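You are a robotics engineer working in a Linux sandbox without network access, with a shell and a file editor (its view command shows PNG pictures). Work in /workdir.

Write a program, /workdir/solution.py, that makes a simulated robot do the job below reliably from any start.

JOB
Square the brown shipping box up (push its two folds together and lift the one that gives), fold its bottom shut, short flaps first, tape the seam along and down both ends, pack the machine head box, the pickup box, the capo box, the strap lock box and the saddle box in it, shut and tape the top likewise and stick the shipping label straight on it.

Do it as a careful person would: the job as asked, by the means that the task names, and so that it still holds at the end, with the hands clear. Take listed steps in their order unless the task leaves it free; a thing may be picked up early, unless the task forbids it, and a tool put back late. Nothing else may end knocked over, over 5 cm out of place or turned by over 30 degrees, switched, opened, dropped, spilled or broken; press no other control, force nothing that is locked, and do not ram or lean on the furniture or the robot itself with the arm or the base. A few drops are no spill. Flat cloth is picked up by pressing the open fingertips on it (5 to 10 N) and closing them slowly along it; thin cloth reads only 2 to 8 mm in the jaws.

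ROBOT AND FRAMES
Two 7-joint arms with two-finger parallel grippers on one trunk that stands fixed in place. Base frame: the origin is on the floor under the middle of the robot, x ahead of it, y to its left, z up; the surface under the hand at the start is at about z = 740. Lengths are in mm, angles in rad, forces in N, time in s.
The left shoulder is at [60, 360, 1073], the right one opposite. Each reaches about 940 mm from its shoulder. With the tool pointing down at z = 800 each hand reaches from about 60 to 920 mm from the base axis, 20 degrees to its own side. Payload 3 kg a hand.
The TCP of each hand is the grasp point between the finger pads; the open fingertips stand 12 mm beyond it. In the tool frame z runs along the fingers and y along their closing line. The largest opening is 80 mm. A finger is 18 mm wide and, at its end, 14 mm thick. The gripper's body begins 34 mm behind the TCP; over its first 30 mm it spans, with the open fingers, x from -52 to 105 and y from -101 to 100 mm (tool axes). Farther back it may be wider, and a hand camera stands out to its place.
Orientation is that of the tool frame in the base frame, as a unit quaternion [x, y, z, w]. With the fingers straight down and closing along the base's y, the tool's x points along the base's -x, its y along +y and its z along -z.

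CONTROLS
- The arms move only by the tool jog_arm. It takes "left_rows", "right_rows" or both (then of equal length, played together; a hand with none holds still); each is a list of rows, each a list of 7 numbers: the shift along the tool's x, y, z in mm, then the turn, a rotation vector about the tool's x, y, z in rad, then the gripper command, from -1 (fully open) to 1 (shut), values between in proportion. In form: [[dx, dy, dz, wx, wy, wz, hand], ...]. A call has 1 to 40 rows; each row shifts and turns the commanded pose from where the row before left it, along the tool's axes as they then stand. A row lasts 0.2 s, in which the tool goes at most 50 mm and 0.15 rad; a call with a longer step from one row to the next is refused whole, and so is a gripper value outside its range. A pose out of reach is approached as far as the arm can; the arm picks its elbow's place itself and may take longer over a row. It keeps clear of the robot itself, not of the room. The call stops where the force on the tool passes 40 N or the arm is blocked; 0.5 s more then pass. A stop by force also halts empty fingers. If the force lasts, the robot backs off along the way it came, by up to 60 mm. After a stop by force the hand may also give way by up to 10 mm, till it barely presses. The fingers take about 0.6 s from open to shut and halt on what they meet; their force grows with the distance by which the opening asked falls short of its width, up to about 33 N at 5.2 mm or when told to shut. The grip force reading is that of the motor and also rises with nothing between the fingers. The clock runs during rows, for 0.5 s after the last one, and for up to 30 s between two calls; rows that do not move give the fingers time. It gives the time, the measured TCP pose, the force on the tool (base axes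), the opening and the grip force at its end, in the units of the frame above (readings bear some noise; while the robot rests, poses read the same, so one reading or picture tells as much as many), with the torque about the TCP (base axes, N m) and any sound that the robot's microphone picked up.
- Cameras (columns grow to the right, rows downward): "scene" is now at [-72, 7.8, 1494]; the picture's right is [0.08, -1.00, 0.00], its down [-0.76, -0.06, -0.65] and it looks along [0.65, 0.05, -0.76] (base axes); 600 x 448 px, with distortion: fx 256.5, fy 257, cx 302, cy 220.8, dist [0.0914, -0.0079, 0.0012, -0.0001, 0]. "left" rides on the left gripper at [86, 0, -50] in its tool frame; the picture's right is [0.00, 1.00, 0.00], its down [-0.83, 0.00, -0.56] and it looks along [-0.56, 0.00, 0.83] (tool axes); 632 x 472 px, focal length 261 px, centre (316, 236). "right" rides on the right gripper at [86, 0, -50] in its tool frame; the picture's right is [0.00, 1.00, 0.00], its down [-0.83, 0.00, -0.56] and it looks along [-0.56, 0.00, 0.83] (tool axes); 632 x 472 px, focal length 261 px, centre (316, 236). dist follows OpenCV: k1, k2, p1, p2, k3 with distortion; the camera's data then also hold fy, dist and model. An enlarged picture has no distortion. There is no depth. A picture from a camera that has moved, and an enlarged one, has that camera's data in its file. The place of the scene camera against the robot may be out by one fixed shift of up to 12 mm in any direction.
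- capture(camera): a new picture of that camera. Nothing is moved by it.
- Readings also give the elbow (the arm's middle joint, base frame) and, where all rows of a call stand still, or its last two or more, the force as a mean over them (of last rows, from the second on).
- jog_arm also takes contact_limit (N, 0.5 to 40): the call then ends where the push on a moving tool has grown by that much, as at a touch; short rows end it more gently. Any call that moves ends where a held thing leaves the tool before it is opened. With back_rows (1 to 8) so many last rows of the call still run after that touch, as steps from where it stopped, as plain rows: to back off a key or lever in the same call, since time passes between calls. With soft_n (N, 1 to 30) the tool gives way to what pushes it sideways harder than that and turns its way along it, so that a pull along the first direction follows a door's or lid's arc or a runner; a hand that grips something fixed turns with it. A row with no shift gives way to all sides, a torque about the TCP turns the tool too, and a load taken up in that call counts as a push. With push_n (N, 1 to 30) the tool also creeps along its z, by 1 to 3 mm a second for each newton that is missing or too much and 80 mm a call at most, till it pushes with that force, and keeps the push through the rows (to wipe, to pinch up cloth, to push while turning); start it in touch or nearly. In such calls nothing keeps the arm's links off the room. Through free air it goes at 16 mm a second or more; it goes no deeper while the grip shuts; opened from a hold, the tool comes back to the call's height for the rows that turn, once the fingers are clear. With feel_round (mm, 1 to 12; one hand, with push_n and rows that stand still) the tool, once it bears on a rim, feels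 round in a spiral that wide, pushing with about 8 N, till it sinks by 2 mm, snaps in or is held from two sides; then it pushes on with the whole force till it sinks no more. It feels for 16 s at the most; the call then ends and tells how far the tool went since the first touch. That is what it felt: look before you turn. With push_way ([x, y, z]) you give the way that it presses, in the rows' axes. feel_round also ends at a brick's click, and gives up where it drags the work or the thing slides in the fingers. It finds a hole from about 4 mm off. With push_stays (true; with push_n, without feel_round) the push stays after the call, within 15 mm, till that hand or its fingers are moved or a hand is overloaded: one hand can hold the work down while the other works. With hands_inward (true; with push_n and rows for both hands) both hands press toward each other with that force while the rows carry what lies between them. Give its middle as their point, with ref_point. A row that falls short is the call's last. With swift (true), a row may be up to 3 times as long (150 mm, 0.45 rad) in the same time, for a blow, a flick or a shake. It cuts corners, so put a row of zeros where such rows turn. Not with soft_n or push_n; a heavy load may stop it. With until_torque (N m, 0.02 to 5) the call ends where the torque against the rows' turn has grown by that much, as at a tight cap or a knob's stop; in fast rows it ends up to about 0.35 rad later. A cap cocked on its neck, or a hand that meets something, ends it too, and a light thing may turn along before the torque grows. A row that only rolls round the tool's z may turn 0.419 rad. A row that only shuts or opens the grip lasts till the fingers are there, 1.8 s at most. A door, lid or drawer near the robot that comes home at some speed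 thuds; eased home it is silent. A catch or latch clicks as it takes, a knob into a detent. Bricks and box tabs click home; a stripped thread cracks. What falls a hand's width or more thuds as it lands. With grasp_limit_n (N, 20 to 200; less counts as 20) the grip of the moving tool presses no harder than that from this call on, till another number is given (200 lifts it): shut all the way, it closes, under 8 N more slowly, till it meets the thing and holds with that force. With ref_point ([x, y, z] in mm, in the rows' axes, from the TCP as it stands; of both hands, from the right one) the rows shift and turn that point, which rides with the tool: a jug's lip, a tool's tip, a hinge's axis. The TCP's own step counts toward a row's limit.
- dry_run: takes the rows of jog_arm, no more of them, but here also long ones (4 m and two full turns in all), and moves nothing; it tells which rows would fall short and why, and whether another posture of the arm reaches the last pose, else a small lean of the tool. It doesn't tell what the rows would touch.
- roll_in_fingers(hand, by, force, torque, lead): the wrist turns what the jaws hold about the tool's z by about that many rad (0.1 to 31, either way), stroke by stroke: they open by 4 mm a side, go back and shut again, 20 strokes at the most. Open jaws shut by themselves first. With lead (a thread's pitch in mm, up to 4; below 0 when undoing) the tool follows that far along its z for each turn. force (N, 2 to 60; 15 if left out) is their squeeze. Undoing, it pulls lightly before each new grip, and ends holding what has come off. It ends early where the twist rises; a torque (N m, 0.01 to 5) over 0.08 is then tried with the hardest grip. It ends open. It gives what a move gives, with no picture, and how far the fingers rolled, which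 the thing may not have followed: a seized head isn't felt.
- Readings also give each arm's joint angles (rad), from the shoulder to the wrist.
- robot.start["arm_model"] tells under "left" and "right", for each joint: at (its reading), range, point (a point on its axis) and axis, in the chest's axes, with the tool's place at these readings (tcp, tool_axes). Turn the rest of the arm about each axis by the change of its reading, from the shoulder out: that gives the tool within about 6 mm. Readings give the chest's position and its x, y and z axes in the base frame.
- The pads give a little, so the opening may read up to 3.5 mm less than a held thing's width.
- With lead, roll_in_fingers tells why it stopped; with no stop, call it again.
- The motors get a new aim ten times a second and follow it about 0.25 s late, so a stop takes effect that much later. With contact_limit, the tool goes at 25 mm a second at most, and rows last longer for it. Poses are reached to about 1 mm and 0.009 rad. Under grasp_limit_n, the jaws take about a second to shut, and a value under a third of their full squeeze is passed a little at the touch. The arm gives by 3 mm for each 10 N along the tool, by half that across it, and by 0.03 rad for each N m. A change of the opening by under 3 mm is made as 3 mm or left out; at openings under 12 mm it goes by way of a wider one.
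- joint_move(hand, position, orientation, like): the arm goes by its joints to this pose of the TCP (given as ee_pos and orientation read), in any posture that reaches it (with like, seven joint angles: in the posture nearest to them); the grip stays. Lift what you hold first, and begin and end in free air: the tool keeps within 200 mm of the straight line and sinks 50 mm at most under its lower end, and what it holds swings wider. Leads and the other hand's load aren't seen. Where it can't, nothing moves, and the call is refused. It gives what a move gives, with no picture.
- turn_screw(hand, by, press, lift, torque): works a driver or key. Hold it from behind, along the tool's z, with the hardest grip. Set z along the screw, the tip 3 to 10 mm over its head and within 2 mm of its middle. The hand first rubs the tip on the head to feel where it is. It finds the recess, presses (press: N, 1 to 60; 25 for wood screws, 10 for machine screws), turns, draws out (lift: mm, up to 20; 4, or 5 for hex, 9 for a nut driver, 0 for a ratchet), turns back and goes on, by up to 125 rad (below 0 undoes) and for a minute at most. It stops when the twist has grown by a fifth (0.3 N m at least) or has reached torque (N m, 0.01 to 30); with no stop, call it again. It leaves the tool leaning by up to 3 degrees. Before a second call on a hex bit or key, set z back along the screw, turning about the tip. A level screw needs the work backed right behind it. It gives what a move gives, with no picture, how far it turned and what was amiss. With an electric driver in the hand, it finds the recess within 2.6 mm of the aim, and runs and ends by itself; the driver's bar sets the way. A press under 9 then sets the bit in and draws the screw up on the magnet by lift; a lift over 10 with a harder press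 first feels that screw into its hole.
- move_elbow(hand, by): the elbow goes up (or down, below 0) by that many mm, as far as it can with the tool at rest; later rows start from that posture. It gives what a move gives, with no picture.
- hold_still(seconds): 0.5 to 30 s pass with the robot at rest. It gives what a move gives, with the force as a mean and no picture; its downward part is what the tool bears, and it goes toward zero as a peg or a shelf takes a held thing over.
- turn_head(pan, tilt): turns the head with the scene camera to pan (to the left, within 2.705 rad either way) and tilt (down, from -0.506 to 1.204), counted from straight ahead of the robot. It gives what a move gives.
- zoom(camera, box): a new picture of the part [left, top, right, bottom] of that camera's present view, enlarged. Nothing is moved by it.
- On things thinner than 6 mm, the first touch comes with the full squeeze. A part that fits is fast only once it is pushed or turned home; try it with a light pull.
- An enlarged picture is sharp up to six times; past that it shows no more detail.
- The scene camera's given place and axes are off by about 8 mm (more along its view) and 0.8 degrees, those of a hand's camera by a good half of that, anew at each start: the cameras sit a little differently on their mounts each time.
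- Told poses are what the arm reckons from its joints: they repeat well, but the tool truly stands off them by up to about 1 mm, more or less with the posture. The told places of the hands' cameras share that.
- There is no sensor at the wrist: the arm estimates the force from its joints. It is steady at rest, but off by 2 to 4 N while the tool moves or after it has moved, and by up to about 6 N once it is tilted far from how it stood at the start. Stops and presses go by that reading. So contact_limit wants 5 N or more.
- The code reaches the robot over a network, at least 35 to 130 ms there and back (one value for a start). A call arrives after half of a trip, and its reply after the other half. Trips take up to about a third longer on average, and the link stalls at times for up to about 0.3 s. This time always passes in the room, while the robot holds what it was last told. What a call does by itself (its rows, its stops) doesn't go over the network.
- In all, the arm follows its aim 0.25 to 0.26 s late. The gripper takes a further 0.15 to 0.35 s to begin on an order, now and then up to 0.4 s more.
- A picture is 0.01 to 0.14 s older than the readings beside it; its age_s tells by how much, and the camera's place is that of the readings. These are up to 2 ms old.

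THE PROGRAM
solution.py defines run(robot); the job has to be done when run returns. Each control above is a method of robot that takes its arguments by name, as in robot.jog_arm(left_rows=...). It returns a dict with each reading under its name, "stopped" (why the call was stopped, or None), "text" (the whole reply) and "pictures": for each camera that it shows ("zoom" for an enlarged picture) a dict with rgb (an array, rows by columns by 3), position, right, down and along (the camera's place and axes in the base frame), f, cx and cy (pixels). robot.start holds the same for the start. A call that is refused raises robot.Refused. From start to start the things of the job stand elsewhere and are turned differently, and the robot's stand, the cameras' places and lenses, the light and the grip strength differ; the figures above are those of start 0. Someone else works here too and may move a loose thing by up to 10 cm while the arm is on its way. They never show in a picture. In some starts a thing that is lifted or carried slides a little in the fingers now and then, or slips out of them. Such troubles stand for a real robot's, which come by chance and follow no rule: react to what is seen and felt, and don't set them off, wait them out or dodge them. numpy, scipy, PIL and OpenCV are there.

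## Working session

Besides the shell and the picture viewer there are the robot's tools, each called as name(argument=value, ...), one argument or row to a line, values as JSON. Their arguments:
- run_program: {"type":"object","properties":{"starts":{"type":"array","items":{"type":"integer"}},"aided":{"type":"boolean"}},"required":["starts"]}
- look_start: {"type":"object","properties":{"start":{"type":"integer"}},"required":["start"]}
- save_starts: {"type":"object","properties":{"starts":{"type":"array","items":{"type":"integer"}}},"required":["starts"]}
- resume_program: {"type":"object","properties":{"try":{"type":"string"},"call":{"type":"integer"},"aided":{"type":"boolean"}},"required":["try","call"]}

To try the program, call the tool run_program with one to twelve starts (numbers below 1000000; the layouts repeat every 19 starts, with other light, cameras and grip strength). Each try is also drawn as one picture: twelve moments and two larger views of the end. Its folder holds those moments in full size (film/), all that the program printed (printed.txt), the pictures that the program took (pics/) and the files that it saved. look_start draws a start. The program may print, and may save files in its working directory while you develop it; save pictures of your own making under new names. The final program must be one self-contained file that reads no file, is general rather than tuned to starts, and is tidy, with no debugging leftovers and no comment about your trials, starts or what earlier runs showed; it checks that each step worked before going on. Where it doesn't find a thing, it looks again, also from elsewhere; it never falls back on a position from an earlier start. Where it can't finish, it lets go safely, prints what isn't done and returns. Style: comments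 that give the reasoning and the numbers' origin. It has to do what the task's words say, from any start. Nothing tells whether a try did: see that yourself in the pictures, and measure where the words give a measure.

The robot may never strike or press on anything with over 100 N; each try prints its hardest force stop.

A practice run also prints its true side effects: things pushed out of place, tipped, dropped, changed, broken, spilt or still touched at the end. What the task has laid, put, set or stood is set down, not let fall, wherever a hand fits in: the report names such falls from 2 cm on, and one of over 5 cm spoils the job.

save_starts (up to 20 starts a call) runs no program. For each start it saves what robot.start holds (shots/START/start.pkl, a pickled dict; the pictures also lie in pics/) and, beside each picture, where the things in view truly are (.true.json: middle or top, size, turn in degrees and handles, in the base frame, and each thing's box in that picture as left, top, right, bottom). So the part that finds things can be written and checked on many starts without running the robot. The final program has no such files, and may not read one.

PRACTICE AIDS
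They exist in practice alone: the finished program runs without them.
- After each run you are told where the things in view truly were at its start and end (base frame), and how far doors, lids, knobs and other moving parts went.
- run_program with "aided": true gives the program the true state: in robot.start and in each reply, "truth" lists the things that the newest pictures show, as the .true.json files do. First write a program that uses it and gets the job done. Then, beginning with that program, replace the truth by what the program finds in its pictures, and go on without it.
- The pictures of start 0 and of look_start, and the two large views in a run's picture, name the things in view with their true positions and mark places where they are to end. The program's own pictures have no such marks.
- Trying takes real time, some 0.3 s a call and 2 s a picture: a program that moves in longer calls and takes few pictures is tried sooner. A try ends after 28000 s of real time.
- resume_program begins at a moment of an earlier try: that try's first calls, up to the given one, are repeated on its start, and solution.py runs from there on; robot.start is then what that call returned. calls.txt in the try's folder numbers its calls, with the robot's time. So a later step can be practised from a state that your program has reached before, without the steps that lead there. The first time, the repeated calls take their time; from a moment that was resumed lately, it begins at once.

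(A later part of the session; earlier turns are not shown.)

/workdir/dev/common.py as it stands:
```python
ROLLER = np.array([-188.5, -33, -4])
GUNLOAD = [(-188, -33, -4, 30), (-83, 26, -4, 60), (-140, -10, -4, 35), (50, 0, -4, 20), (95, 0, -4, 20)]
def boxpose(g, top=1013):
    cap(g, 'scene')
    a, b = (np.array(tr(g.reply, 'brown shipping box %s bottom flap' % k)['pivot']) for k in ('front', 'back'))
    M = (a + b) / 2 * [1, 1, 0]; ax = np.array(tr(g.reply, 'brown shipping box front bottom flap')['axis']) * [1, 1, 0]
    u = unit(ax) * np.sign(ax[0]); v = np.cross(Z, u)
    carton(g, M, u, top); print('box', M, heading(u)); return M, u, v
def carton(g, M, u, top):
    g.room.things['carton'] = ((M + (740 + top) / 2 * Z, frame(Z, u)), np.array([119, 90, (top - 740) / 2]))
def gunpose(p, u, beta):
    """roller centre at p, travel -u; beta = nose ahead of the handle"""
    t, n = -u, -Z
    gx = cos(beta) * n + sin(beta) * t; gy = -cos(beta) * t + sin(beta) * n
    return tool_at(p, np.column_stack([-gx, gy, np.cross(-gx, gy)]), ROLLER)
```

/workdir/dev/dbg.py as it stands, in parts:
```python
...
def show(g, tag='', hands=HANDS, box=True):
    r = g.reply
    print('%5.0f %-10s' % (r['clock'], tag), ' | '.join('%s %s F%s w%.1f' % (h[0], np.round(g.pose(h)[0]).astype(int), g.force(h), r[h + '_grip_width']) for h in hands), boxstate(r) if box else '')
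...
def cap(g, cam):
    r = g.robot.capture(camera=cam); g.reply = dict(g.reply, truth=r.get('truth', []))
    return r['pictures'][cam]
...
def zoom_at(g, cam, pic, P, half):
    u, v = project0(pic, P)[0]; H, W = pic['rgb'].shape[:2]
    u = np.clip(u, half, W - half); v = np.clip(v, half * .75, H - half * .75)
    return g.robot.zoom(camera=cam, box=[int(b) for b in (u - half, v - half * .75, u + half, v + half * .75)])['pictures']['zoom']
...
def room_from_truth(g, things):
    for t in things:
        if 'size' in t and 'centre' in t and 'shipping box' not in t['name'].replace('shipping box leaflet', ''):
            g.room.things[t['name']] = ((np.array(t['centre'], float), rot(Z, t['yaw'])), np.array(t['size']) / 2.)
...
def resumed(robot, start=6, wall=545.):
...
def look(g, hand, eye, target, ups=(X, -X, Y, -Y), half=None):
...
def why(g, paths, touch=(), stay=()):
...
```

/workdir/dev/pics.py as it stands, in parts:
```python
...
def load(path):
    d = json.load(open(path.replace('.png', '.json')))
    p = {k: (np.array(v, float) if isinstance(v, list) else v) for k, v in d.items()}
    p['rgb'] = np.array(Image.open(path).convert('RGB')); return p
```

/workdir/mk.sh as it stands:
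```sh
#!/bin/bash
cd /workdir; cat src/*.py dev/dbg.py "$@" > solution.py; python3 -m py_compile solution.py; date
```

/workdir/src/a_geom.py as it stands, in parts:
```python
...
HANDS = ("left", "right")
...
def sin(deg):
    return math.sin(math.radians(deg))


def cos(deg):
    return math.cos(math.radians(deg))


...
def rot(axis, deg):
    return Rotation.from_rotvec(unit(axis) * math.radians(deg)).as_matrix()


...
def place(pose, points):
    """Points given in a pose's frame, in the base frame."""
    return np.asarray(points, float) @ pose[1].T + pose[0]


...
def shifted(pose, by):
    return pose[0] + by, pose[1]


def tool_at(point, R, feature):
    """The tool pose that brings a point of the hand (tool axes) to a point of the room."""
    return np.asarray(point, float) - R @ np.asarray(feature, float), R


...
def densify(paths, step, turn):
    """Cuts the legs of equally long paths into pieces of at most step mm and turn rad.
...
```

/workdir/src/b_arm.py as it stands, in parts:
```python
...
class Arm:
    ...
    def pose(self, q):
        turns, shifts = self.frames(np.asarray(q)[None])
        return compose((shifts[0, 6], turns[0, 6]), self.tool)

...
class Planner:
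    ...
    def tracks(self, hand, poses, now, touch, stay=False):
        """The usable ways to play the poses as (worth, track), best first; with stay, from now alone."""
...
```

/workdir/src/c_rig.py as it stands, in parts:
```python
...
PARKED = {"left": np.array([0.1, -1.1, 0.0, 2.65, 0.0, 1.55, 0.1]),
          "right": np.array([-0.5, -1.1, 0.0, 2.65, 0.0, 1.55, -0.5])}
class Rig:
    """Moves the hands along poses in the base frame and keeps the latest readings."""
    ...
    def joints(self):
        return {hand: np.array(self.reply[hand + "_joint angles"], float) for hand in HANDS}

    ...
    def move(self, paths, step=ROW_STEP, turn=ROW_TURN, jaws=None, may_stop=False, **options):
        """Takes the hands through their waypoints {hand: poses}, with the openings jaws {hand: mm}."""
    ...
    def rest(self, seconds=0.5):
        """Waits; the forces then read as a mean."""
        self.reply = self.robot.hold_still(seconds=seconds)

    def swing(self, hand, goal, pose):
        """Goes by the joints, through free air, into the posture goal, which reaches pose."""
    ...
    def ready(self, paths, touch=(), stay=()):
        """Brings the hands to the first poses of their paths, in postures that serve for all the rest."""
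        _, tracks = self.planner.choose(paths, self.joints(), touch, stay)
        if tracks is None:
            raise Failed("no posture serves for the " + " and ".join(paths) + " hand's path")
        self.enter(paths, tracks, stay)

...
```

```bash
cd /workdir
tail -n 3 runs/028_start6/calls.txt
cat > dev/e13.py <<'E'
def run(robot):
    g = resumed(robot); del g.room.things['red tape gun']; M, u, v = boxpose(g, 932)
    g.planner.arms['right'].load = GUNLOAD
    g.aim['left'] = (np.array([559, 61, 935.]), g.aim['left'][1]); g.move({'left': [g.aim['left']]})
    E = M + 118.6 * u + 930.6 * Z
    wall = lambda d, out, beta=50: gunpose(E + (12 + out) * u - d * Z, u, beta)
    corner = lambda a, out, beta: gunpose(E + (12 + out) * (cos(a) * u + sin(a) * Z), u, beta)
    top = lambda s, out, beta=25: gunpose(E - s * u + (12 + out) * Z, u, beta)
    path = [wall(55, 50), wall(55, -6), wall(0, -6), corner(45, -5, 40), top(0, -4), top(40, -4)]
    g.ready({'right': path + [top(230, -4, -45)]}[:0] if 0 else {'right': path}, touch=['carton'])
    sc = cap(g, 'scene')
    def st(tag, pic=False):
        g.rest(); show(g, tag, HANDS, False); print('     T', np.round(np.array(g.reply['right_torque']) * 100), 'roller', place(g.pose('right'), ROLLER) - E)
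        if pic: zoom_at(g, 'scene', sc, place(g.pose('right'), ROLLER), 45); cap(g, 'right')
    st('near', True)
    g.move({'right': [wall(55, 8)]}, step=10)
    for o in (2, -2, -6, -9): g.move({'right': [wall(55, o)]}, step=4); st('wall %d' % o)
    g.move({'right': [wall(25, -9)]}, step=5); st('up', True)
    g.move({'right': [wall(5, -9)]}, step=5); st('up')
    g.move({'right': [corner(a, -7, 50 - a * 25 / 90) for a in range(0, 91, 15)]}, step=5, turn=0.06); st('corner', True)
    g.move({'right': [top(40, -5)]}, step=5); st('top', True)
    boxpose(g); show(g)
E
./mk.sh dev/common.py dev/e13.py
```

```text
153 247.5 s jog_arm
154 250.1 s jog_arm
155 250.2 s capture
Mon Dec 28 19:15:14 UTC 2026
```

resume_program(
  try="028_start6",
  call=155,
  aided=true,
)

```text
start 6: the program crashed; ended at 251 s after 2 calls; force stops 0; side effects: post carton back bottom is still touched; post carton front bottom is still touched; post gun is still touched; picture: runs/029_start6/film.png
truly, at the start (base frame, mm): brown shipping box middle [535.0, 171.0, 742.0], turned -90.0 degrees; machine head box middle [726.0, 376.0, 759.0], turned -90.0 degrees; brown shipping box inside top [490.0, 171.0, 829.0], turned -90.0 degrees; pickup box middle [411.0, 440.0, 758.0], turned -83.0 degrees; capo box middle [594.0, 447.0, 754.0], turned -87.0 degrees; strap lock box middle [798.0, 248.0, 755.0], turned -62.0 degrees; saddle box middle [821.0, 36.0, 752.0], turned -68.0 degrees; shipping label middle [680.0, -380.0, 815.0], turned -90.0 degrees; brown shipping box back wall middle [535.0, -1.0, 752.0], turned to 178.0 degrees (shut 90.0, open 0.0); red tape gun middle [548.0, -216.0, 769.0], turned 2.0 degrees; brown shipping box back bottom flap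 middle [441.0, -1.0, 752.0], turned to 0.0 degrees (shut 90.0, open 0.0); brown shipping box back top flap middle [629.0, -1.0, 752.0], turned to 0.0 degrees (shut 90.0, open 0.0); brown shipping box left bottom flap middle [445.0, 200.0, 749.0], turned to 0.0 degrees (shut 90.0, open 0.0); brown shipping box front bottom flap middle [441.0, 171.0, 742.0], turned to 0.0 degrees (shut 90.0, open 0.0); brown shipping box left wall middle [535.0, 200.0, 749.0], turned to 2.0 degrees (shut 90.0, open 0.0); brown shipping box front top flap middle [629.0, 171.0, 742.0], turned to 0.0 degrees (shut 90.0, open 0.0)
truly, at the end (base frame, mm): brown shipping box middle [518.0, -29.0, 877.0], turned -4.0 degrees; machine head box middle [726.0, 376.0, 759.0], turned -90.0 degrees; brown shipping box inside top [524.0, 59.0, 922.0], turned -4.0 degrees; pickup box middle [411.0, 440.0, 758.0], turned -83.0 degrees; capo box middle [594.0, 447.0, 754.0], turned -87.0 degrees; strap lock box middle [798.0, 248.0, 755.0], turned -62.0 degrees; shipping label middle [680.0, -380.0, 815.0], turned -90.0 degrees; brown shipping box back bottom flap middle [527.0, 103.0, 928.0], turned to 90.0 degrees (shut 90.0, open 0.0); brown shipping box front bottom flap middle [521.0, 15.0, 928.0], turned to 90.0 degrees (shut 90.0, open 0.0); red tape gun middle [548.0, -217.0, 1003.0], turned 2.0 degrees; brown shipping box left bottom flap middle [451.0, 64.0, 924.0], turned to 89.7 degrees (shut 90.0, open 0.0); brown shipping box left wall middle [407.0, 67.0, 877.0], turned to 90.2 degrees (shut 90.0, open 0.0); brown shipping box front top flap middle [518.0, -28.0, 783.0], turned to 0.7 degrees (shut 90.0, open 0.0); brown shipping box left top flap middle [407.0, 67.0, 787.0], turned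 to -1.0 degrees (shut 90.0, open 0.0); label feeder middle [706.0, -380.0, 777.0], turned -90.0 degrees; shipping box leaflet middle [969.0, 130.0, 873.0], turned -90.0 degrees
truly, parts that move: brown shipping box back wall turns from 90 (shut) to 0 (open) degrees: 178 at the start, 89.7 to 178 on the way, 89.8 at the end; brown shipping box back bottom flap turns from 90 (shut) to 0 (open) degrees: 0 at the start, -0.3 to 90 on the way, 90 at the end; brown shipping box back top flap turns from 90 (shut) to 0 (open) degrees: 0 at the start, 0 to 0 on the way, 0 at the end; brown shipping box left bottom flap turns from 90 (shut) to 0 (open) degrees: 0 at the start, 0 to 89.8 on the way, 89.7 at the end; brown shipping box front bottom flap turns from 90 (shut) to 0 (open) degrees: 0 at the start, 0 to 90 on the way, 90 at the end; brown shipping box left wall turns from 90 (shut) to 0 (open) degrees: 2 at the start, 2 to 90.3 on the way, 90.2 at the end; brown shipping box front top flap turns from 90 (shut) to 0 (open) degrees: 0 at the start, 0 to 0.9 on the way, 0.7 at the end; brown shipping box left top flap turns from 90 (shut) to 0 (open) degrees: -1 at the start, -1 to -1 on the way, -1 at the end
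box [524.   58.5   0. ] -4.004172940709388
   why right first pose unreachable
   why mutual 104 at wp 0
Traceback (most recent call last):
  File "solution.py", line 603, in run
    g.ready({'right': path + [top(230, -4, -45)]}[:0] if 0 else {'right': path}, touch=['carton'])
    ~~~~~~~^^^^^^^^^^^^^^^^^^^^^^^^^^^^^^^^^^^^^^^^^^^^^^^^^^^^^^^^^^^^^^^^^^^^^^^^^^^^^^^^^^^^^^^
  File "solution.py", line 574, in ready_why
    try: _ready(g, paths, touch, stay)
         ~~~~~~^^^^^^^^^^^^^^^^^^^^^^^
  File "solution.py", line 460, in ready
    raise Failed("no posture serves for the " + " and ".join(paths) + " hand's path")
<run_path>.Failed: no posture serves for the right hand's path
```

```bash
cd /workdir; cat > dev/off.py <<'E'
import pickle, json, time, sys
for f in ('src/a_geom.py', 'src/b_arm.py', 'src/c_rig.py', 'dev/dbg.py', 'dev/common.py'): exec(open('/workdir/' + f).read())
class Fake:
    def __init__(s, n): s.start = pickle.load(open('/workdir/shots/%d/start.pkl' % n, 'rb'))
def offline(n=6, things=False):
    g = Rig(Fake(n)); g.room.wall = (np.array([0, 545., 0]), -Y)
    if things: room_from_truth(g, json.load(open('/workdir/shots/%d/pics/000_scene.true.json' % n))['things'])
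    return g
E
cat > /tmp/s1.py <<'E'
exec(open('/workdir/dev/off.py').read())
g = offline(); P = g.planner; P.arms['right'].load = GUNLOAD
def tape(M, u, b0=50, b1=-50):
    E = M + 118.6 * u + 930.6 * Z; F = M - 118.6 * u + 930.6 * Z
    return [gunpose(E + 40 * u - 55 * Z, u, b0), gunpose(E + 12 * u, u, b0), gunpose(E + 12 * Z, u, 25), gunpose(F + 12 * Z + 60 * u, u, 0), gunpose(F + 12 * Z, u, -25), gunpose(F - 12 * u, u, b1), gunpose(F - 12 * u - 55 * Z, u, b1), gunpose(F - 42 * u - 55 * Z, u, b1)]
for hd in (15, 0, -15, -30, -45, -60, -75, -90, -105):
    print('heading', hd)
    for y in (180, 100, 20):
        row = []
        for x in (380, 440, 500, 560, 620):
            M = np.array([x, y, 0.]); u = rot(Z, hd) @ X; carton(g, M, u, 932)
            p = tape(M, u); dense, _ = densify({'right': [p[0]] + p}, 30, 0.12)
            t = P.tracks('right', dense['right'], PARKED['right'], ['carton'])
            row.append('%5.1f' % max([f[1] for f in t], default=-9))
        print('  y', y, ' '.join(row))
E
time python3 /tmp/s1.py
```

```text
heading 15
  y 180  -9.0  -9.0  -9.0  -9.0  -9.0
  y 100  -9.0  -9.0  -9.0  -9.0  -9.0
  y 20  -9.0  -9.0  -9.0  -9.0  -9.0
heading 0
  y 180  -9.0  -9.0  -9.0  -9.0  -9.0
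  y 100  -9.0   0.0  -9.0  -9.0  -9.0
  y 20  -9.0  -9.0  -9.0  -9.0  -9.0
heading -15
  y 180  -9.0  -9.0  -9.0  -9.0  -9.0
  y 100  -9.0  -9.0  -9.0  -9.0  -9.0
  y 20  -9.0  -9.0  -9.0  -9.0  -9.0
heading -30
  y 180  -9.0  -9.0  -9.0  -9.0  -9.0
  y 100  -9.0  -9.0  -9.0  -9.0  -9.0
  y 20  -9.0  -9.0  -9.0  -9.0  -9.0
heading -45
  y 180  -9.0  -9.0  -9.0  -9.0  -9.0
  y 100  -9.0  -9.0  -9.0  -9.0  -9.0
  y 20  -9.0  -9.0  -9.0  -9.0  -9.0
heading -60
  y 180  -9.0  -9.0  -9.0  -9.0  -9.0
  y 100  -9.0  -9.0  -9.0  -9.0  -9.0
  y 20  -9.0  -9.0  -9.0  -9.0  -9.0
heading -75
  y 180   0.4   0.0  -9.0  -9.0  -9.0
  y 100  -9.0  -9.0  -9.0  -9.0  -9.0
  y 20  -9.0  -9.0  -9.0  -9.0  -9.0
heading -90
  y 180  -9.0  -9.0  -9.0  -9.0  -9.0
  y 100  -9.0  -9.0   0.5  -9.0  -9.0
  y 20  -9.0  -9.0  -9.0  -9.0  -9.0
heading -105
  y 180  -9.0  -9.0  -9.0  -9.0  -9.0
  y 100  -9.0  -9.0  -9.0  -9.0  -9.0
  y 20  -9.0  -9.0  -9.0  -9.0  -9.0
real	0m8.630s
user	0m8.519s
sys	0m0.126s
```

```bash
cd /workdir; cat > /tmp/s2.py <<'E'
exec(open('/workdir/dev/off.py').read())
g = offline(); P = g.planner
print(P.arms['right'].low, P.arms['right'].high)
def gp(p, u, beta, pitch):
    t, n = -u, -Z
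    gx = cos(beta) * n + sin(beta) * t; gy = -cos(beta) * t + sin(beta) * n
    tcp, R = tool_at(p, np.column_stack([-gx, gy, np.cross(-gx, gy)]), ROLLER)
    return tcp, R @ rot(Y, -pitch)
def tape(M, u, pitch, b0=20, b1=-45):
    E = M + 118.6 * u + 930.6 * Z; F = M - 118.6 * u + 930.6 * Z
    return [gp(p, u, b, pitch) for p, b in [(E + 40 * u - 55 * Z, b0), (E + 12 * u, b0), (E + 12 * Z, b0), (F + 12 * Z + 60 * u, 0), (F + 12 * Z, -25), (F - 12 * u, b1), (F - 12 * u - 55 * Z, b1), (F - 42 * u - 55 * Z, b1)]]
for pitch in (-20, 0, 25, 50):
  print('PITCH', pitch)
  for y in (160, 60):
    out = []
    for hd in (15, 0, -20, -45, -70, -90):
        row = []
        for x in (400, 480, 560, 640):
            M = np.array([x, y, 0.]); u = rot(Z, hd) @ X; carton(g, M, u, 932)
            p = tape(M, u, pitch); dense, _ = densify({'right': [p[0]] + p}, 30, 0.12)
            t = P.tracks('right', dense['right'], PARKED['right'], ['carton'])
            row.append('%4.1f' % max([f[1] for f in t]) if t else '  . ')
        out.append('%d: ' % hd + ' '.join(row))
    print(' y', y, ' | '.join(out))
M = np.array([480, 60, 0.]); carton(g, M, X, 932); why(g, {'right': tape(M, X, 0)}, ['carton'])
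E
time python3 /tmp/s2.py
```

```text
[-2.9 -1.7 -2.9  0.1 -2.9 -0.6 -3.6] [2.9 1.7 2.9 3.  2.9 3.1 2.1]
PITCH -20
 y 160 15:  1.5   .    .    .  | 0:  1.5  1.5   .    .  | -20: -0.4  0.8  1.5   .  | -45:   .    .    .    .  | -70:  1.5  1.5  1.5  1.0 | -90:  1.3  0.8   .    . 
 y 60 15:   .   0.7   .    .  | 0:  0.2  1.3  1.5   .  | -20: -0.3  1.2  1.5  1.5 | -45:   .    .    .  -0.3 | -70:  0.7   .   0.4  0.2 | -90:   .   1.3  1.5  1.4
PITCH 0
 y 160 15:  1.0   .    .    .  | 0:   .   0.8   .    .  | -20:   .    .    .    .  | -45:   .    .    .    .  | -70:  0.2   .    .    .  | -90: -0.3   .    .    . 
 y 60 15:   .  -0.2   .    .  | 0: -0.5  0.3  1.1   .  | -20:   .    .    .  -0.2 | -45:   .    .    .    .  | -70:   .    .    .    .  | -90:   .   0.7  1.4  0.4
PITCH 25
 y 160 15:  0.4   .    .    .  | 0:  0.3 -0.0   .    .  | -20:  1.5  1.5  0.6   .  | -45:  1.5  1.5  1.5  1.5 | -70:  1.5  1.4  0.2   .  | -90:   .    .    .    . 
 y 60 15:   .    .    .    .  | 0:  0.1  0.0   .    .  | -20:  1.5 -0.5 -0.0   .  | -45:  1.5  1.5  1.5  1.5 | -70:  1.2  1.5  0.6  1.5 | -90:   .   1.1   .    . 
PITCH 50
 y 160 15:   .    .    .    .  | 0:  0.4   .    .    .  | -20:  1.5  1.2   .    .  | -45:  1.5  1.5  1.5  1.5 | -70:   .    .    .    .  | -90:   .    .    .    . 
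 y 60 15:   .    .    .    .  | 0:  0.8  0.7   .    .  | -20:  1.5  0.7   .    .  | -45:  1.5  1.5  1.5  1.5 | -70:  1.5  1.5  1.5   .  | -90:   .    .    .    . 
   why right reserve 0.5 (joint 4 margin 0.18 at wp 7) clearance 70 at wp 7, nearest carton 139 [-0.3  1.1  1.1  1.4  1.   0.8  1.4]
   why right reserve 0.3 (joint 4 margin 0.15 at wp 7) clearance 85 at wp 7, nearest carton 139 [-0.2  1.   0.9  1.4  1.2  0.9  1.3]
   why mutual 214 at wp 7
real	0m20.419s
user	0m20.397s
sys	0m0.083s
```

```bash
cd /workdir; python3 - <<'E'
s=open('dev/e13.py').read()
s=s.replace("beta=50:","beta=20:").replace("beta=25:","beta=20:").replace("corner(45, -5, 40)","corner(45, -5, 20)").replace("50 - a * 25 / 90","20")
s=s.replace("g.ready({'right': path + [top(230, -4, -45)]}[:0] if 0 else {'right': path}, touch=['carton'])","""F = M - 118.6 * u + 930.6 * Z
    rest = [gunpose(p, u, b) for p, b in [(F + 12 * Z + 60 * u, 0), (F + 12 * Z, -25), (F - 12 * u, -45), (F - 12 * u - 55 * Z, -45), (F - 42 * u - 55 * Z, -45)]]
    dense, _ = densify({'right': path[:1] + path + rest}, 30, 0.12)
    T = g.planner.tracks('right', dense['right'], g.joints()['right'], ['carton']); print([round(t[1], 1) for t in T])
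    if T: g.swing('right', T[0][2][0], path[0])
    else: g.ready({'right': path}, touch=['carton'])""")
s=s.replace("wall(55, 50)","wall(55, 30)").replace("(2, -2, -6, -9)","(2, -3, -7, -10)")
open('dev/e13.py','w').write(s)
E
./mk.sh dev/common.py dev/e13.py
```

```text
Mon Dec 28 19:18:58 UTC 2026
```

resume_program(
  try="028_start6",
  call=155,
  aided=true,
)

```text
start 6: the program ran to its end; ended at 278 s after 32 calls; force stops 0; side effects: post carton back bottom is still touched; post carton front bottom is still touched; post gun is still touched; picture: runs/030_start6/film.png
truly, at the start (base frame, mm): brown shipping box middle [535.0, 171.0, 742.0], turned -90.0 degrees; machine head box middle [726.0, 376.0, 759.0], turned -90.0 degrees; brown shipping box inside top [490.0, 171.0, 829.0], turned -90.0 degrees; pickup box middle [411.0, 440.0, 758.0], turned -83.0 degrees; capo box middle [594.0, 447.0, 754.0], turned -87.0 degrees; strap lock box middle [798.0, 248.0, 755.0], turned -62.0 degrees; saddle box middle [821.0, 36.0, 752.0], turned -68.0 degrees; shipping label middle [680.0, -380.0, 815.0], turned -90.0 degrees; brown shipping box back wall middle [535.0, -1.0, 752.0], turned to 178.0 degrees (shut 90.0, open 0.0); red tape gun middle [548.0, -216.0, 769.0], turned 2.0 degrees; brown shipping box back bottom flap middle [441.0, -1.0, 752.0], turned to 0.0 degrees (shut 90.0, open 0.0); brown shipping box back top flap middle [629.0, -1.0, 752.0], turned to 0.0 degrees (shut 90.0, open 0.0); brown shipping box left bottom flap middle [445.0, 200.0, 749.0], turned to 0.0 degrees (shut 90.0, open 0.0); brown shipping box front bottom flap middle [441.0, 171.0, 742.0], turned to 0.0 degrees (shut 90.0, open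 0.0); brown shipping box left wall middle [535.0, 200.0, 749.0], turned to 2.0 degrees (shut 90.0, open 0.0); brown shipping box front top flap middle [629.0, 171.0, 742.0], turned to 0.0 degrees (shut 90.0, open 0.0)
truly, at the end (base frame, mm): brown shipping box middle [517.0, -30.0, 877.0], turned -3.0 degrees; machine head box middle [726.0, 376.0, 759.0], turned -90.0 degrees; brown shipping box inside top [521.0, 58.0, 922.0], turned -3.0 degrees; pickup box middle [411.0, 440.0, 758.0], turned -83.0 degrees; capo box middle [594.0, 447.0, 754.0], turned -87.0 degrees; strap lock box middle [798.0, 248.0, 755.0], turned -62.0 degrees; shipping label middle [680.0, -380.0, 815.0], turned -90.0 degrees; brown shipping box right bottom flap middle [591.0, 53.0, 924.0], turned to 90.0 degrees (shut 90.0, open 0.0); brown shipping box back bottom flap middle [517.0, 102.0, 928.0], turned to 90.3 degrees (shut 90.0, open 0.0); brown shipping box front bottom flap middle [519.0, 14.0, 928.0], turned to 90.3 degrees (shut 90.0, open 0.0); red tape gun middle [713.0, 59.0, 1062.0], turned 116.0 degrees; brown shipping box right wall middle [635.0, 52.0, 877.0], turned to 92.1 degrees (shut 90.0, open 0.0); brown shipping box left bottom flap middle [445.0, 63.0, 924.0], turned to 90.0 degrees (shut 90.0, open 0.0); brown shipping box back wall middle [519.0, 146.0, 877.0], turned to 87.9 degrees (shut 90.0, open 0.0); brown shipping box left wall middle [401.0, 64.0, 877.0], turned to 92.1 degrees (shut 90.0, open 0.0); brown shipping box right top flap middle [634.0, 52.0, 787.0], turned to 0.6 degrees (shut 90.0, open 0.0)
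truly, parts that move: brown shipping box back wall turns from 90 (shut) to 0 (open) degrees: 178 at the start, 87.9 to 178 on the way, 87.9 at the end; brown shipping box back bottom flap turns from 90 (shut) to 0 (open) degrees: 0 at the start, 0 to 90.3 on the way, 90.3 at the end; brown shipping box back top flap turns from 90 (shut) to 0 (open) degrees: 0 at the start, 0 to 0 on the way, 0 at the end; brown shipping box left bottom flap turns from 90 (shut) to 0 (open) degrees: 0 at the start, 0 to 90 on the way, 90 at the end; brown shipping box front bottom flap turns from 90 (shut) to 0 (open) degrees: 0 at the start, 0 to 90.3 on the way, 90.3 at the end; brown shipping box left wall turns from 90 (shut) to 0 (open) degrees: 2 at the start, 2 to 92.1 on the way, 92.1 at the end; brown shipping box front top flap turns from 90 (shut) to 0 (open) degrees: 0 at the start, 0 to 0 on the way, 0 at the end; brown shipping box right bottom flap turns from 90 (shut) to 0 (open) degrees: 89.7 at the start, 89.7 to 90 on the way, 90 at the end
box [524.   58.5   0. ] -4.004172940709388
[np.float64(1.3), np.float64(1.1), np.float64(0.9), np.float64(0.8), np.float64(1.0), np.float64(0.9), np.float64(0.8), np.float64(0.8), np.float64(0.8), np.float64(0.2)]
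  256 near       l [558  61 942] F[-0.4  0.7 11.2] w79.2 | r [ 780   45 1041] F[ 0.  -0.7 -2.2] w22.1 
     T [-26.   4.   3.] roller [ 42.3  -2.2 -55.4]
  260 wall 2     l [558  61 942] F[ 0.   0.3 11.2] w79.2 | r [ 752   47 1042] F[ 1.2 -1.3 -3.8] w22.1 
     T [0. 9. 4.] roller [ 14.4  -0.4 -55. ]
  262 wall -3    l [558  61 942] F[-0.3  0.4 11.1] w79.2 | r [ 747   47 1041] F[ 1.4 -2.  -3.6] w22.1 
     T [ -4. -18.  -5.] roller [ 11.3   0.1 -56.1]
  264 wall -7    l [558  61 942] F[-0.5  0.2 11.1] w79.2 | r [ 744   46 1042] F[ 5.6 -1.6 -3.2] w22.1 
     T [ -2. -60. -19.] roller [  9.9  -1.4 -56.7]
  266 wall -10   l [558  61 942] F[-0.7  0.6 11.3] w79.2 | r [ 742   46 1042] F[ 5.1 -1.5 -3.6] w22.4 
     T [ 10. -58. -23.] roller [  7.2  -1.1 -56.7]
  269 up         l [558  61 942] F[-0.4  0.5 11.4] w79.2 | r [ 743   46 1071] F[ 1.7 -2.3 -4. ] w22.4 
     T [-14. -42. -36.] roller [  6.7  -2.  -26.6]
  271 up         l [558  61 942] F[-0.5  0.5 11.4] w79.2 | r [ 743   47 1091] F[ 3.5 -1.2 -4.1] w22.4 
     T [ -5. -50. -19.] roller [ 7.2 -1.8 -6.8]
  274 corner     l [558  61 942] F[-0.5  0.3 11.2] w79.2 | r [ 739   47 1102] F[ 2.9 -2.1 -1.6] w22.1 
     T [ 14. -26. -28.] roller [ 2.6 -0.4  5.5]
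  278 top        l [556  61 942] F[-5.8  1.4 12.3] w79.9 | r [ 706   46 1112] F[18.3 -3.6 18.3] w23.4 
     T [  46. -140.  -67.] roller [-22.8   3.4  10.9]
box [518.  58.   0.] -2.8624052261117474
  278            l [556  61 942] F[-5.8  1.4 12.3] w79.9 | r [ 706   46 1112] F[18.3 -3.6 18.3] w23.4 BOX [517.0, -30.0, 877.0] y-3.0 t90 bbf:90.3 fbf:90.3 lbf:90 lw:92.1 rbf:90 rw:92.1
```

```bash
cd /workdir; ls runs/030_start6/pics | tail -n 24 | grep png; cat dev/mont.py; python3 dev/mont.py /tmp/m.png 3 0.75 $(ls runs/030_start6/pics/*.png | tail -n 9 | head -n 8)
```

```text
198_scene.png
199_scene.png
203_scene.png
205_zoom.png
206_right.png
218_zoom.png
219_right.png
225_zoom.png
226_right.png
229_zoom.png
230_right.png
231_scene.png
import sys
from PIL import Image, ImageDraw
# usage: mont.py out cols scale [-r] files...
out, cols, sc = sys.argv[1], int(sys.argv[2]), float(sys.argv[3]); fs = sys.argv[4:]
r = '-r' in fs; fs = [f for f in fs if f != '-r']
ims = [Image.open(f).convert('RGB') for f in fs]
w = int(max(i.width for i in ims) * sc); h = int(max(i.height for i in ims) * sc)
W = Image.new('RGB', (w * cols, h * ((len(ims) + cols - 1) // cols)))
for k, (f, i) in enumerate(zip(fs, ims)):
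    if r: i = i.rotate(180)
    i = i.resize((int(i.width * sc), int(i.height * sc)), Image.LANCZOS)
    ImageDraw.Draw(i).text((3, 3), f.split('/')[-1], fill=(255, 255, 0))
    W.paste(i, ((k % cols) * w, (k // cols) * h))
W.save(out)
```

View /tmp/m.png

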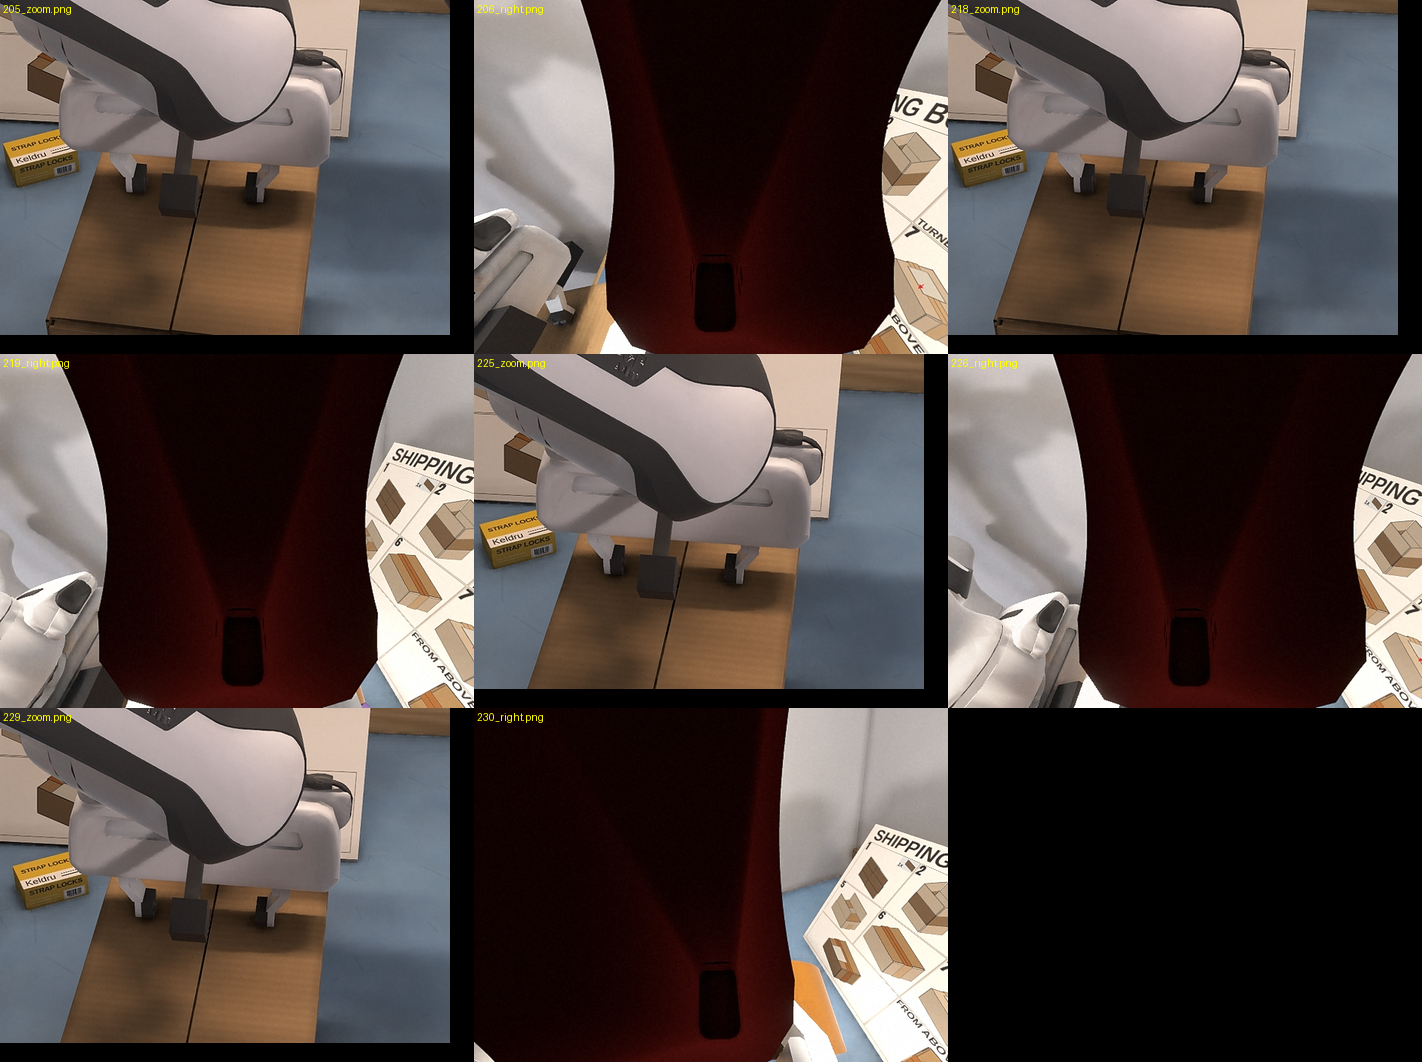

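```bash
cd /workdir; cat runs/013_start6/printed.txt | cut -c1-150 | head -n 34; tail -n 14 runs/030_start6/calls.txt
cat > dev/e14.py <<'E'
def run(robot):
    g = resumed(robot); del g.room.things['red tape gun']; M, u, v = boxpose(g, 932)
    g.planner.arms['right'].load = GUNLOAD
    E = M + 118.6 * u + 930.6 * Z
    g.move({'right': [shifted(g.aim['right'], 12 * u + 10 * Z)]}, step=4); g.rest(); show(g, 'off', HANDS, False)
    g.move({'right': [shifted(g.aim['right'], 15 * u + 20 * Z)]}, step=4); g.rest(); show(g, 'off', HANDS, False)
    g.move({'left': [shifted(g.aim['left'], 150 * Z)]}, step=10); g.rest(2); M, u, v = boxpose(g, 990); show(g, 'free')
    look(g, 'left', E + 170 * v + 60 * u + 120 * Z, E + 10 * u, half=110)
    look(g, 'left', E + 180 * v + 110 * u + 30 * Z, E + 10 * u, ups=(Z, X, -X), half=110)
    sc = cap(g, 'scene'); zoom_at(g, 'scene', sc, E, 45)
E
./mk.sh dev/common.py dev/e14.py
```

```text
   posture off by 0.12
   32 down 35    r [775 -56 895] F[ 1.1 -1.2  0.5] w21.8 
     T [ 0. 56. 16.] roller [637.8 -60.3 761.8]
   37 along      r [675 -56 895] F[ 1.  -1.7  2. ] w21.8 
     T [16. 74.  2.] roller [537.4 -59.9 761.8]
   40 up         r [675 -56 951] F[ 0.1 -0.5 -3.6] w22.1 
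     T [  6.  -1. -15.] roller [540.1 -60.  815.3]
   47 down 43    r [813  15 889] F[-4.9 -4.5 20.7] w22.1 
     T [ 7. 91. 17.] roller [659.3  11.9 775.3]
   51 along      r [714  15 883] F[ 3.3 -2.2 16.2] w22.1 
     T [22. 78.  5.] roller [561.   12.2 768.5]
   54 up         r [713  14 931] F[ 0.3 -1.6 -3.8] w22.1 
     T [ 4. -5. -9.] roller [560.3   9.7 816. ]
   61 down 20    r [666 184 927] F[-0.1 -1.1  5.3] w22.1 
     T [-21.  77.  -1.] roller [567.8 180.5 762.6]
   66 along      r [536 184 926] F[1.1 0.5 3.7] w22.1 
     T [ 7. 72. 14.] roller [437.9 180.8 762.2]
   70 up         r [536 184 982] F[ 0.9 -1.6 -3.5] w22.1 
     T [-9.  5. -1.] roller [440.6 180.5 815.8]
   77 down -30   r [505 185 942] F[-1.4 -1.5  7. ] w21.8 
     T [-15. -21.   5.] roller [573.6 180.9 763.6]
   82 along      r [377 185 941] F[ 1.5 -1.1  6.1] w22.1 
     T [ -4. -40.  -4.] roller [446.8 180.9 763.1]
   85 up         r [375 184 996] F[ 0.4 -1.8 -3.5] w22.1 
     T [  1.  21. -13.] roller [440.4 179.6 816.1]
   92 down 0     r [485  75 954] F[ 1.3 -1.6  9.9] w22.1 
     T [-33.  31.   9.] roller [452.1  71.1 765.6]
   98 along      r [633  76 952] F[-1.1 -0.6  7.3] w22.4 
     T [-24.  67. -12.] roller [598.   72.4 764.4]
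  101 up         r [ 634   74 1004] F[ 0.4 -1.6 -3.8] w22.1 
     T [ -6.   9. -17.] roller [601.   69.7 816. ]
174 268.6 s hold_still
175 268.6 s zoom
176 268.7 s capture
177 270.1 s jog_arm
178 271.1 s hold_still
179 273.3 s jog_arm
180 274.4 s hold_still
181 274.4 s zoom
182 274.5 s capture
183 276.9 s jog_arm
184 278.0 s hold_still
185 278.1 s zoom
186 278.1 s capture
187 278.2 s capture
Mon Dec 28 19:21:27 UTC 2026
```

resume_program(
  try="030_start6",
  call=187,
  aided=true,
)

```text
start 6: the program ran to its end; ended at 297 s after 15 calls; force stops 0; side effects: post gun is still touched; picture: runs/031_start6/film.png
truly, at the start (base frame, mm): brown shipping box middle [535.0, 171.0, 742.0], turned -90.0 degrees; machine head box middle [726.0, 376.0, 759.0], turned -90.0 degrees; brown shipping box inside top [490.0, 171.0, 829.0], turned -90.0 degrees; pickup box middle [411.0, 440.0, 758.0], turned -83.0 degrees; capo box middle [594.0, 447.0, 754.0], turned -87.0 degrees; strap lock box middle [798.0, 248.0, 755.0], turned -62.0 degrees; saddle box middle [821.0, 36.0, 752.0], turned -68.0 degrees; shipping label middle [680.0, -380.0, 815.0], turned -90.0 degrees; brown shipping box back wall middle [535.0, -1.0, 752.0], turned to 178.0 degrees (shut 90.0, open 0.0); red tape gun middle [548.0, -216.0, 769.0], turned 2.0 degrees; brown shipping box back bottom flap middle [441.0, -1.0, 752.0], turned to 0.0 degrees (shut 90.0, open 0.0); brown shipping box back top flap middle [629.0, -1.0, 752.0], turned to 0.0 degrees (shut 90.0, open 0.0); brown shipping box left bottom flap middle [445.0, 200.0, 749.0], turned to 0.0 degrees (shut 90.0, open 0.0); brown shipping box front bottom flap middle [441.0, 171.0, 742.0], turned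 to 0.0 degrees (shut 90.0, open 0.0); brown shipping box left wall middle [535.0, 200.0, 749.0], turned to 2.0 degrees (shut 90.0, open 0.0); brown shipping box front top flap middle [629.0, 171.0, 742.0], turned to 0.0 degrees (shut 90.0, open 0.0)
truly, at the end (base frame, mm): brown shipping box middle [508.0, -24.0, 877.0], turned 0.0 degrees; machine head box middle [726.0, 376.0, 759.0], turned -90.0 degrees; brown shipping box inside top [507.0, 64.0, 922.0], turned 0.0 degrees; pickup box middle [411.0, 440.0, 758.0], turned -83.0 degrees; capo box middle [594.0, 447.0, 754.0], turned -87.0 degrees; strap lock box middle [798.0, 248.0, 755.0], turned -62.0 degrees; saddle box middle [821.0, 36.0, 752.0], turned -68.0 degrees; shipping label middle [680.0, -380.0, 815.0], turned -90.0 degrees; red tape gun middle [727.0, 58.0, 1080.0], turned 142.0 degrees; brown shipping box right bottom flap middle [578.0, 63.0, 925.0], turned to 88.8 degrees (shut 90.0, open 0.0); brown shipping box right wall middle [621.0, 65.0, 877.0], turned to 91.8 degrees (shut 90.0, open 0.0); brown shipping box back bottom flap middle [501.0, 117.0, 955.0], turned to 52.1 degrees (shut 90.0, open 0.0); brown shipping box front bottom flap middle [508.0, 10.0, 955.0], turned to 52.4 degrees (shut 90.0, open 0.0); brown shipping box back wall middle [501.0, 151.0, 877.0], turned to 88.2 degrees (shut 90.0, open 0.0); brown shipping box right top flap middle [621.0, 64.0, 787.0], turned to 0.6 degrees (shut 90.0, open 0.0); brown shipping box left bottom flap middle [431.0, 65.0, 925.0], turned to 88.8 degrees (shut 90.0, open 0.0)
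truly, parts that move: brown shipping box back wall turns from 90 (shut) to 0 (open) degrees: 178 at the start, 87.9 to 178 on the way, 88.2 at the end; brown shipping box back bottom flap turns from 90 (shut) to 0 (open) degrees: 0 at the start, 0 to 90.3 on the way, 52.1 at the end; brown shipping box back top flap turns from 90 (shut) to 0 (open) degrees: 0 at the start, 0 to 0 on the way, 0 at the end; brown shipping box left bottom flap turns from 90 (shut) to 0 (open) degrees: 0 at the start, 0 to 90 on the way, 88.8 at the end; brown shipping box front bottom flap turns from 90 (shut) to 0 (open) degrees: 0 at the start, 0 to 90.3 on the way, 52.4 at the end; brown shipping box left wall turns from 90 (shut) to 0 (open) degrees: 2 at the start, 2 to 92.1 on the way, 91.7 at the end; brown shipping box front top flap turns from 90 (shut) to 0 (open) degrees: 0 at the start, 0 to 0 on the way, 0 at the end; brown shipping box right bottom flap turns from 90 (shut) to 0 (open) degrees: 89.7 at the start, 88.8 to 90 on the way, 88.8 at the end
box [518.  58.   0.] -2.8624052261117474
  281 off        l [556  61 942] F[-4.5  0.9 12.5] w79.9 | r [ 710   51 1114] F[ 0.6 -1.4 -3.6] w23.4 
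  284 off        l [556  61 942] F[-4.2  0.8 12.4] w79.9 | r [ 726   50 1133] F[ 0.  -0.7 -3.4] w23.4 
box [519.  60.   0.] -2.2906100426385296
  290 free       l [ 557   62 1087] F[ 0.   0.2 -0.3] w79.9 | r [ 727   50 1133] F[ 0.4 -0.3 -3.8] w23.4 BOX [518.0, -28.0, 877.0] y-2.0 t90 bbf:52.6 fbf:52.7 lbf:88.8 lw:91.7 rbf:88.8 rw:91.7
no view [753.6 227.5 960.6]
```

```bash
cd /workdir; python3 dev/mont.py /tmp/m.png 2 1.0 $(ls runs/031_start6/pics/*.png | tail -n 4)
```

```text
(no output)
```

View /tmp/m.png

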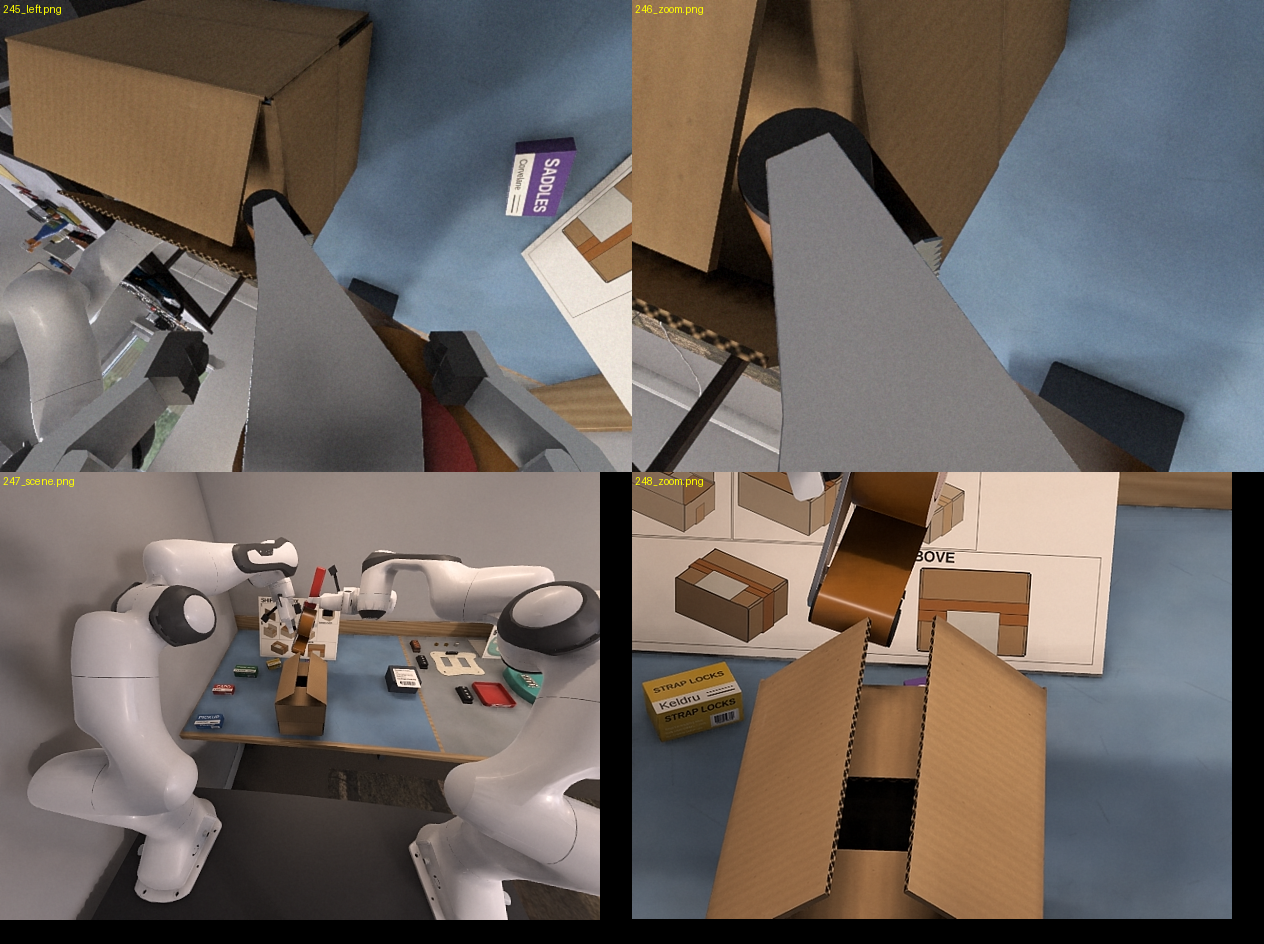

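```bash
cd /workdir; tail -n 12 runs/031_start6/calls.txt
cat > dev/e14.py <<'E'
def run(robot):
    g = resumed(robot); del g.room.things['red tape gun']; M, u, v = boxpose(g, 990)
    g.planner.arms['right'].load = GUNLOAD
    E = M + 118.6 * u + 930.6 * Z
    g.move({'right': [shifted(g.aim['right'], 30 * u + 50 * Z), shifted(g.aim['right'], -260 * Y + 50 * Z)]}, step=15); g.rest(); show(g, 'off', HANDS, False)
    look(g, 'left', E + 60 * v + 110 * u + 120 * Z, E - 20 * Z, ups=(X, -X, Y, -Y), half=110)
    sc = cap(g, 'scene'); zoom_at(g, 'scene', sc, place(g.pose('right'), ROLLER), 45)
E
./mk.sh dev/common.py dev/e14.py
```

```text
191 282.9 s jog_arm
192 284.0 s hold_still
193 287.7 s jog_arm
194 290.2 s hold_still
195 290.3 s capture
196 292.4 s joint_move
197 294.4 s joint_move
198 296.1 s joint_move
199 296.1 s capture
200 296.2 s zoom
201 296.4 s capture
202 296.5 s zoom
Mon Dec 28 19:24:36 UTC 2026
```

resume_program(
  try="031_start6",
  call=195,
  aided=true,
)

```text
start 6: the program ran to its end; ended at 297 s after 5 calls; force stops 0; side effects: post gun is still touched; picture: runs/032_start6/film.png
truly, at the start (base frame, mm): brown shipping box middle [535.0, 171.0, 742.0], turned -90.0 degrees; machine head box middle [726.0, 376.0, 759.0], turned -90.0 degrees; brown shipping box inside top [490.0, 171.0, 829.0], turned -90.0 degrees; pickup box middle [411.0, 440.0, 758.0], turned -83.0 degrees; capo box middle [594.0, 447.0, 754.0], turned -87.0 degrees; strap lock box middle [798.0, 248.0, 755.0], turned -62.0 degrees; saddle box middle [821.0, 36.0, 752.0], turned -68.0 degrees; shipping label middle [680.0, -380.0, 815.0], turned -90.0 degrees; brown shipping box back wall middle [535.0, -1.0, 752.0], turned to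 178.0 degrees (shut 90.0, open 0.0); red tape gun middle [548.0, -216.0, 769.0], turned 2.0 degrees; brown shipping box back bottom flap middle [441.0, -1.0, 752.0], turned to 0.0 degrees (shut 90.0, open 0.0); brown shipping box back top flap middle [629.0, -1.0, 752.0], turned to 0.0 degrees (shut 90.0, open 0.0); brown shipping box left bottom flap middle [445.0, 200.0, 749.0], turned to 0.0 degrees (shut 90.0, open 0.0); brown shipping box front bottom flap middle [441.0, 171.0, 742.0], turned to 0.0 degrees (shut 90.0, open 0.0); brown shipping box left wall middle [535.0, 200.0, 749.0], turned to 2.0 degrees (shut 90.0, open 0.0); brown shipping box front top flap middle [629.0, 171.0, 742.0], turned to 0.0 degrees (shut 90.0, open 0.0)
truly, at the end (base frame, mm): brown shipping box middle [518.0, -28.0, 877.0], turned -2.0 degrees; machine head box middle [726.0, 376.0, 759.0], turned -90.0 degrees; brown shipping box inside top [521.0, 60.0, 922.0], turned -2.0 degrees; pickup box middle [411.0, 440.0, 758.0], turned -83.0 degrees; capo box middle [594.0, 447.0, 754.0], turned -87.0 degrees; strap lock box middle [798.0, 248.0, 755.0], turned -62.0 degrees; shipping label middle [680.0, -380.0, 815.0], turned -90.0 degrees; red tape gun middle [724.0, -198.0, 1130.0], turned 133.0 degrees; brown shipping box back bottom flap middle [518.0, 113.0, 955.0], turned to 52.6 degrees (shut 90.0, open 0.0); brown shipping box front bottom flap middle [519.0, 7.0, 955.0], turned to 52.7 degrees (shut 90.0, open 0.0); brown shipping box right bottom flap middle [592.0, 56.0, 925.0], turned to 88.8 degrees (shut 90.0, open 0.0); brown shipping box left bottom flap middle [446.0, 64.0, 925.0], turned to 88.8 degrees (shut 90.0, open 0.0); brown shipping box right wall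 middle [636.0, 56.0, 877.0], turned to 91.7 degrees (shut 90.0, open 0.0); brown shipping box back wall middle [520.0, 148.0, 877.0], turned to 88.3 degrees (shut 90.0, open 0.0); brown shipping box left wall middle [402.0, 65.0, 877.0], turned to 91.7 degrees (shut 90.0, open 0.0); brown shipping box right top flap middle [635.0, 55.0, 787.0], turned to 0.6 degrees (shut 90.0, open 0.0)
truly, parts that move: brown shipping box back wall turns from 90 (shut) to 0 (open) degrees: 178 at the start, 87.9 to 178 on the way, 88.3 at the end; brown shipping box back bottom flap turns from 90 (shut) to 0 (open) degrees: 0 at the start, 0 to 90.3 on the way, 52.6 at the end; brown shipping box back top flap turns from 90 (shut) to 0 (open) degrees: 0 at the start, 0 to 0 on the way, 0 at the end; brown shipping box left bottom flap turns from 90 (shut) to 0 (open) degrees: 0 at the start, 0 to 90 on the way, 88.8 at the end; brown shipping box front bottom flap turns from 90 (shut) to 0 (open) degrees: 0 at the start, 0 to 90.3 on the way, 52.7 at the end; brown shipping box left wall turns from 90 (shut) to 0 (open) degrees: 2 at the start, 2 to 92.1 on the way, 91.7 at the end; brown shipping box front top flap turns from 90 (shut) to 0 (open) degrees: 0 at the start, 0 to 0 on the way, 0 at the end; brown shipping box right bottom flap turns from 90 (shut) to 0 (open) degrees: 90 at the start, 88.8 to 90 on the way, 88.8 at the end
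box [519.  60.   0.] -2.2906100426385296
  296 off        l [ 557   62 1086] F[0.  0.1 0.1] w79.9 | r [ 724 -210 1182] F[-0.1 -1.5 -4. ] w22.1 
no view [ 749.8  110.8 1050.6]
```

```bash
cd /workdir; d=$(ls -d runs/* | tail -n 1); python3 dev/mont.py /tmp/m.png 2 1.0 $(ls $d/pics/*.png | tail -n 4)
```

```text
(no output)
```

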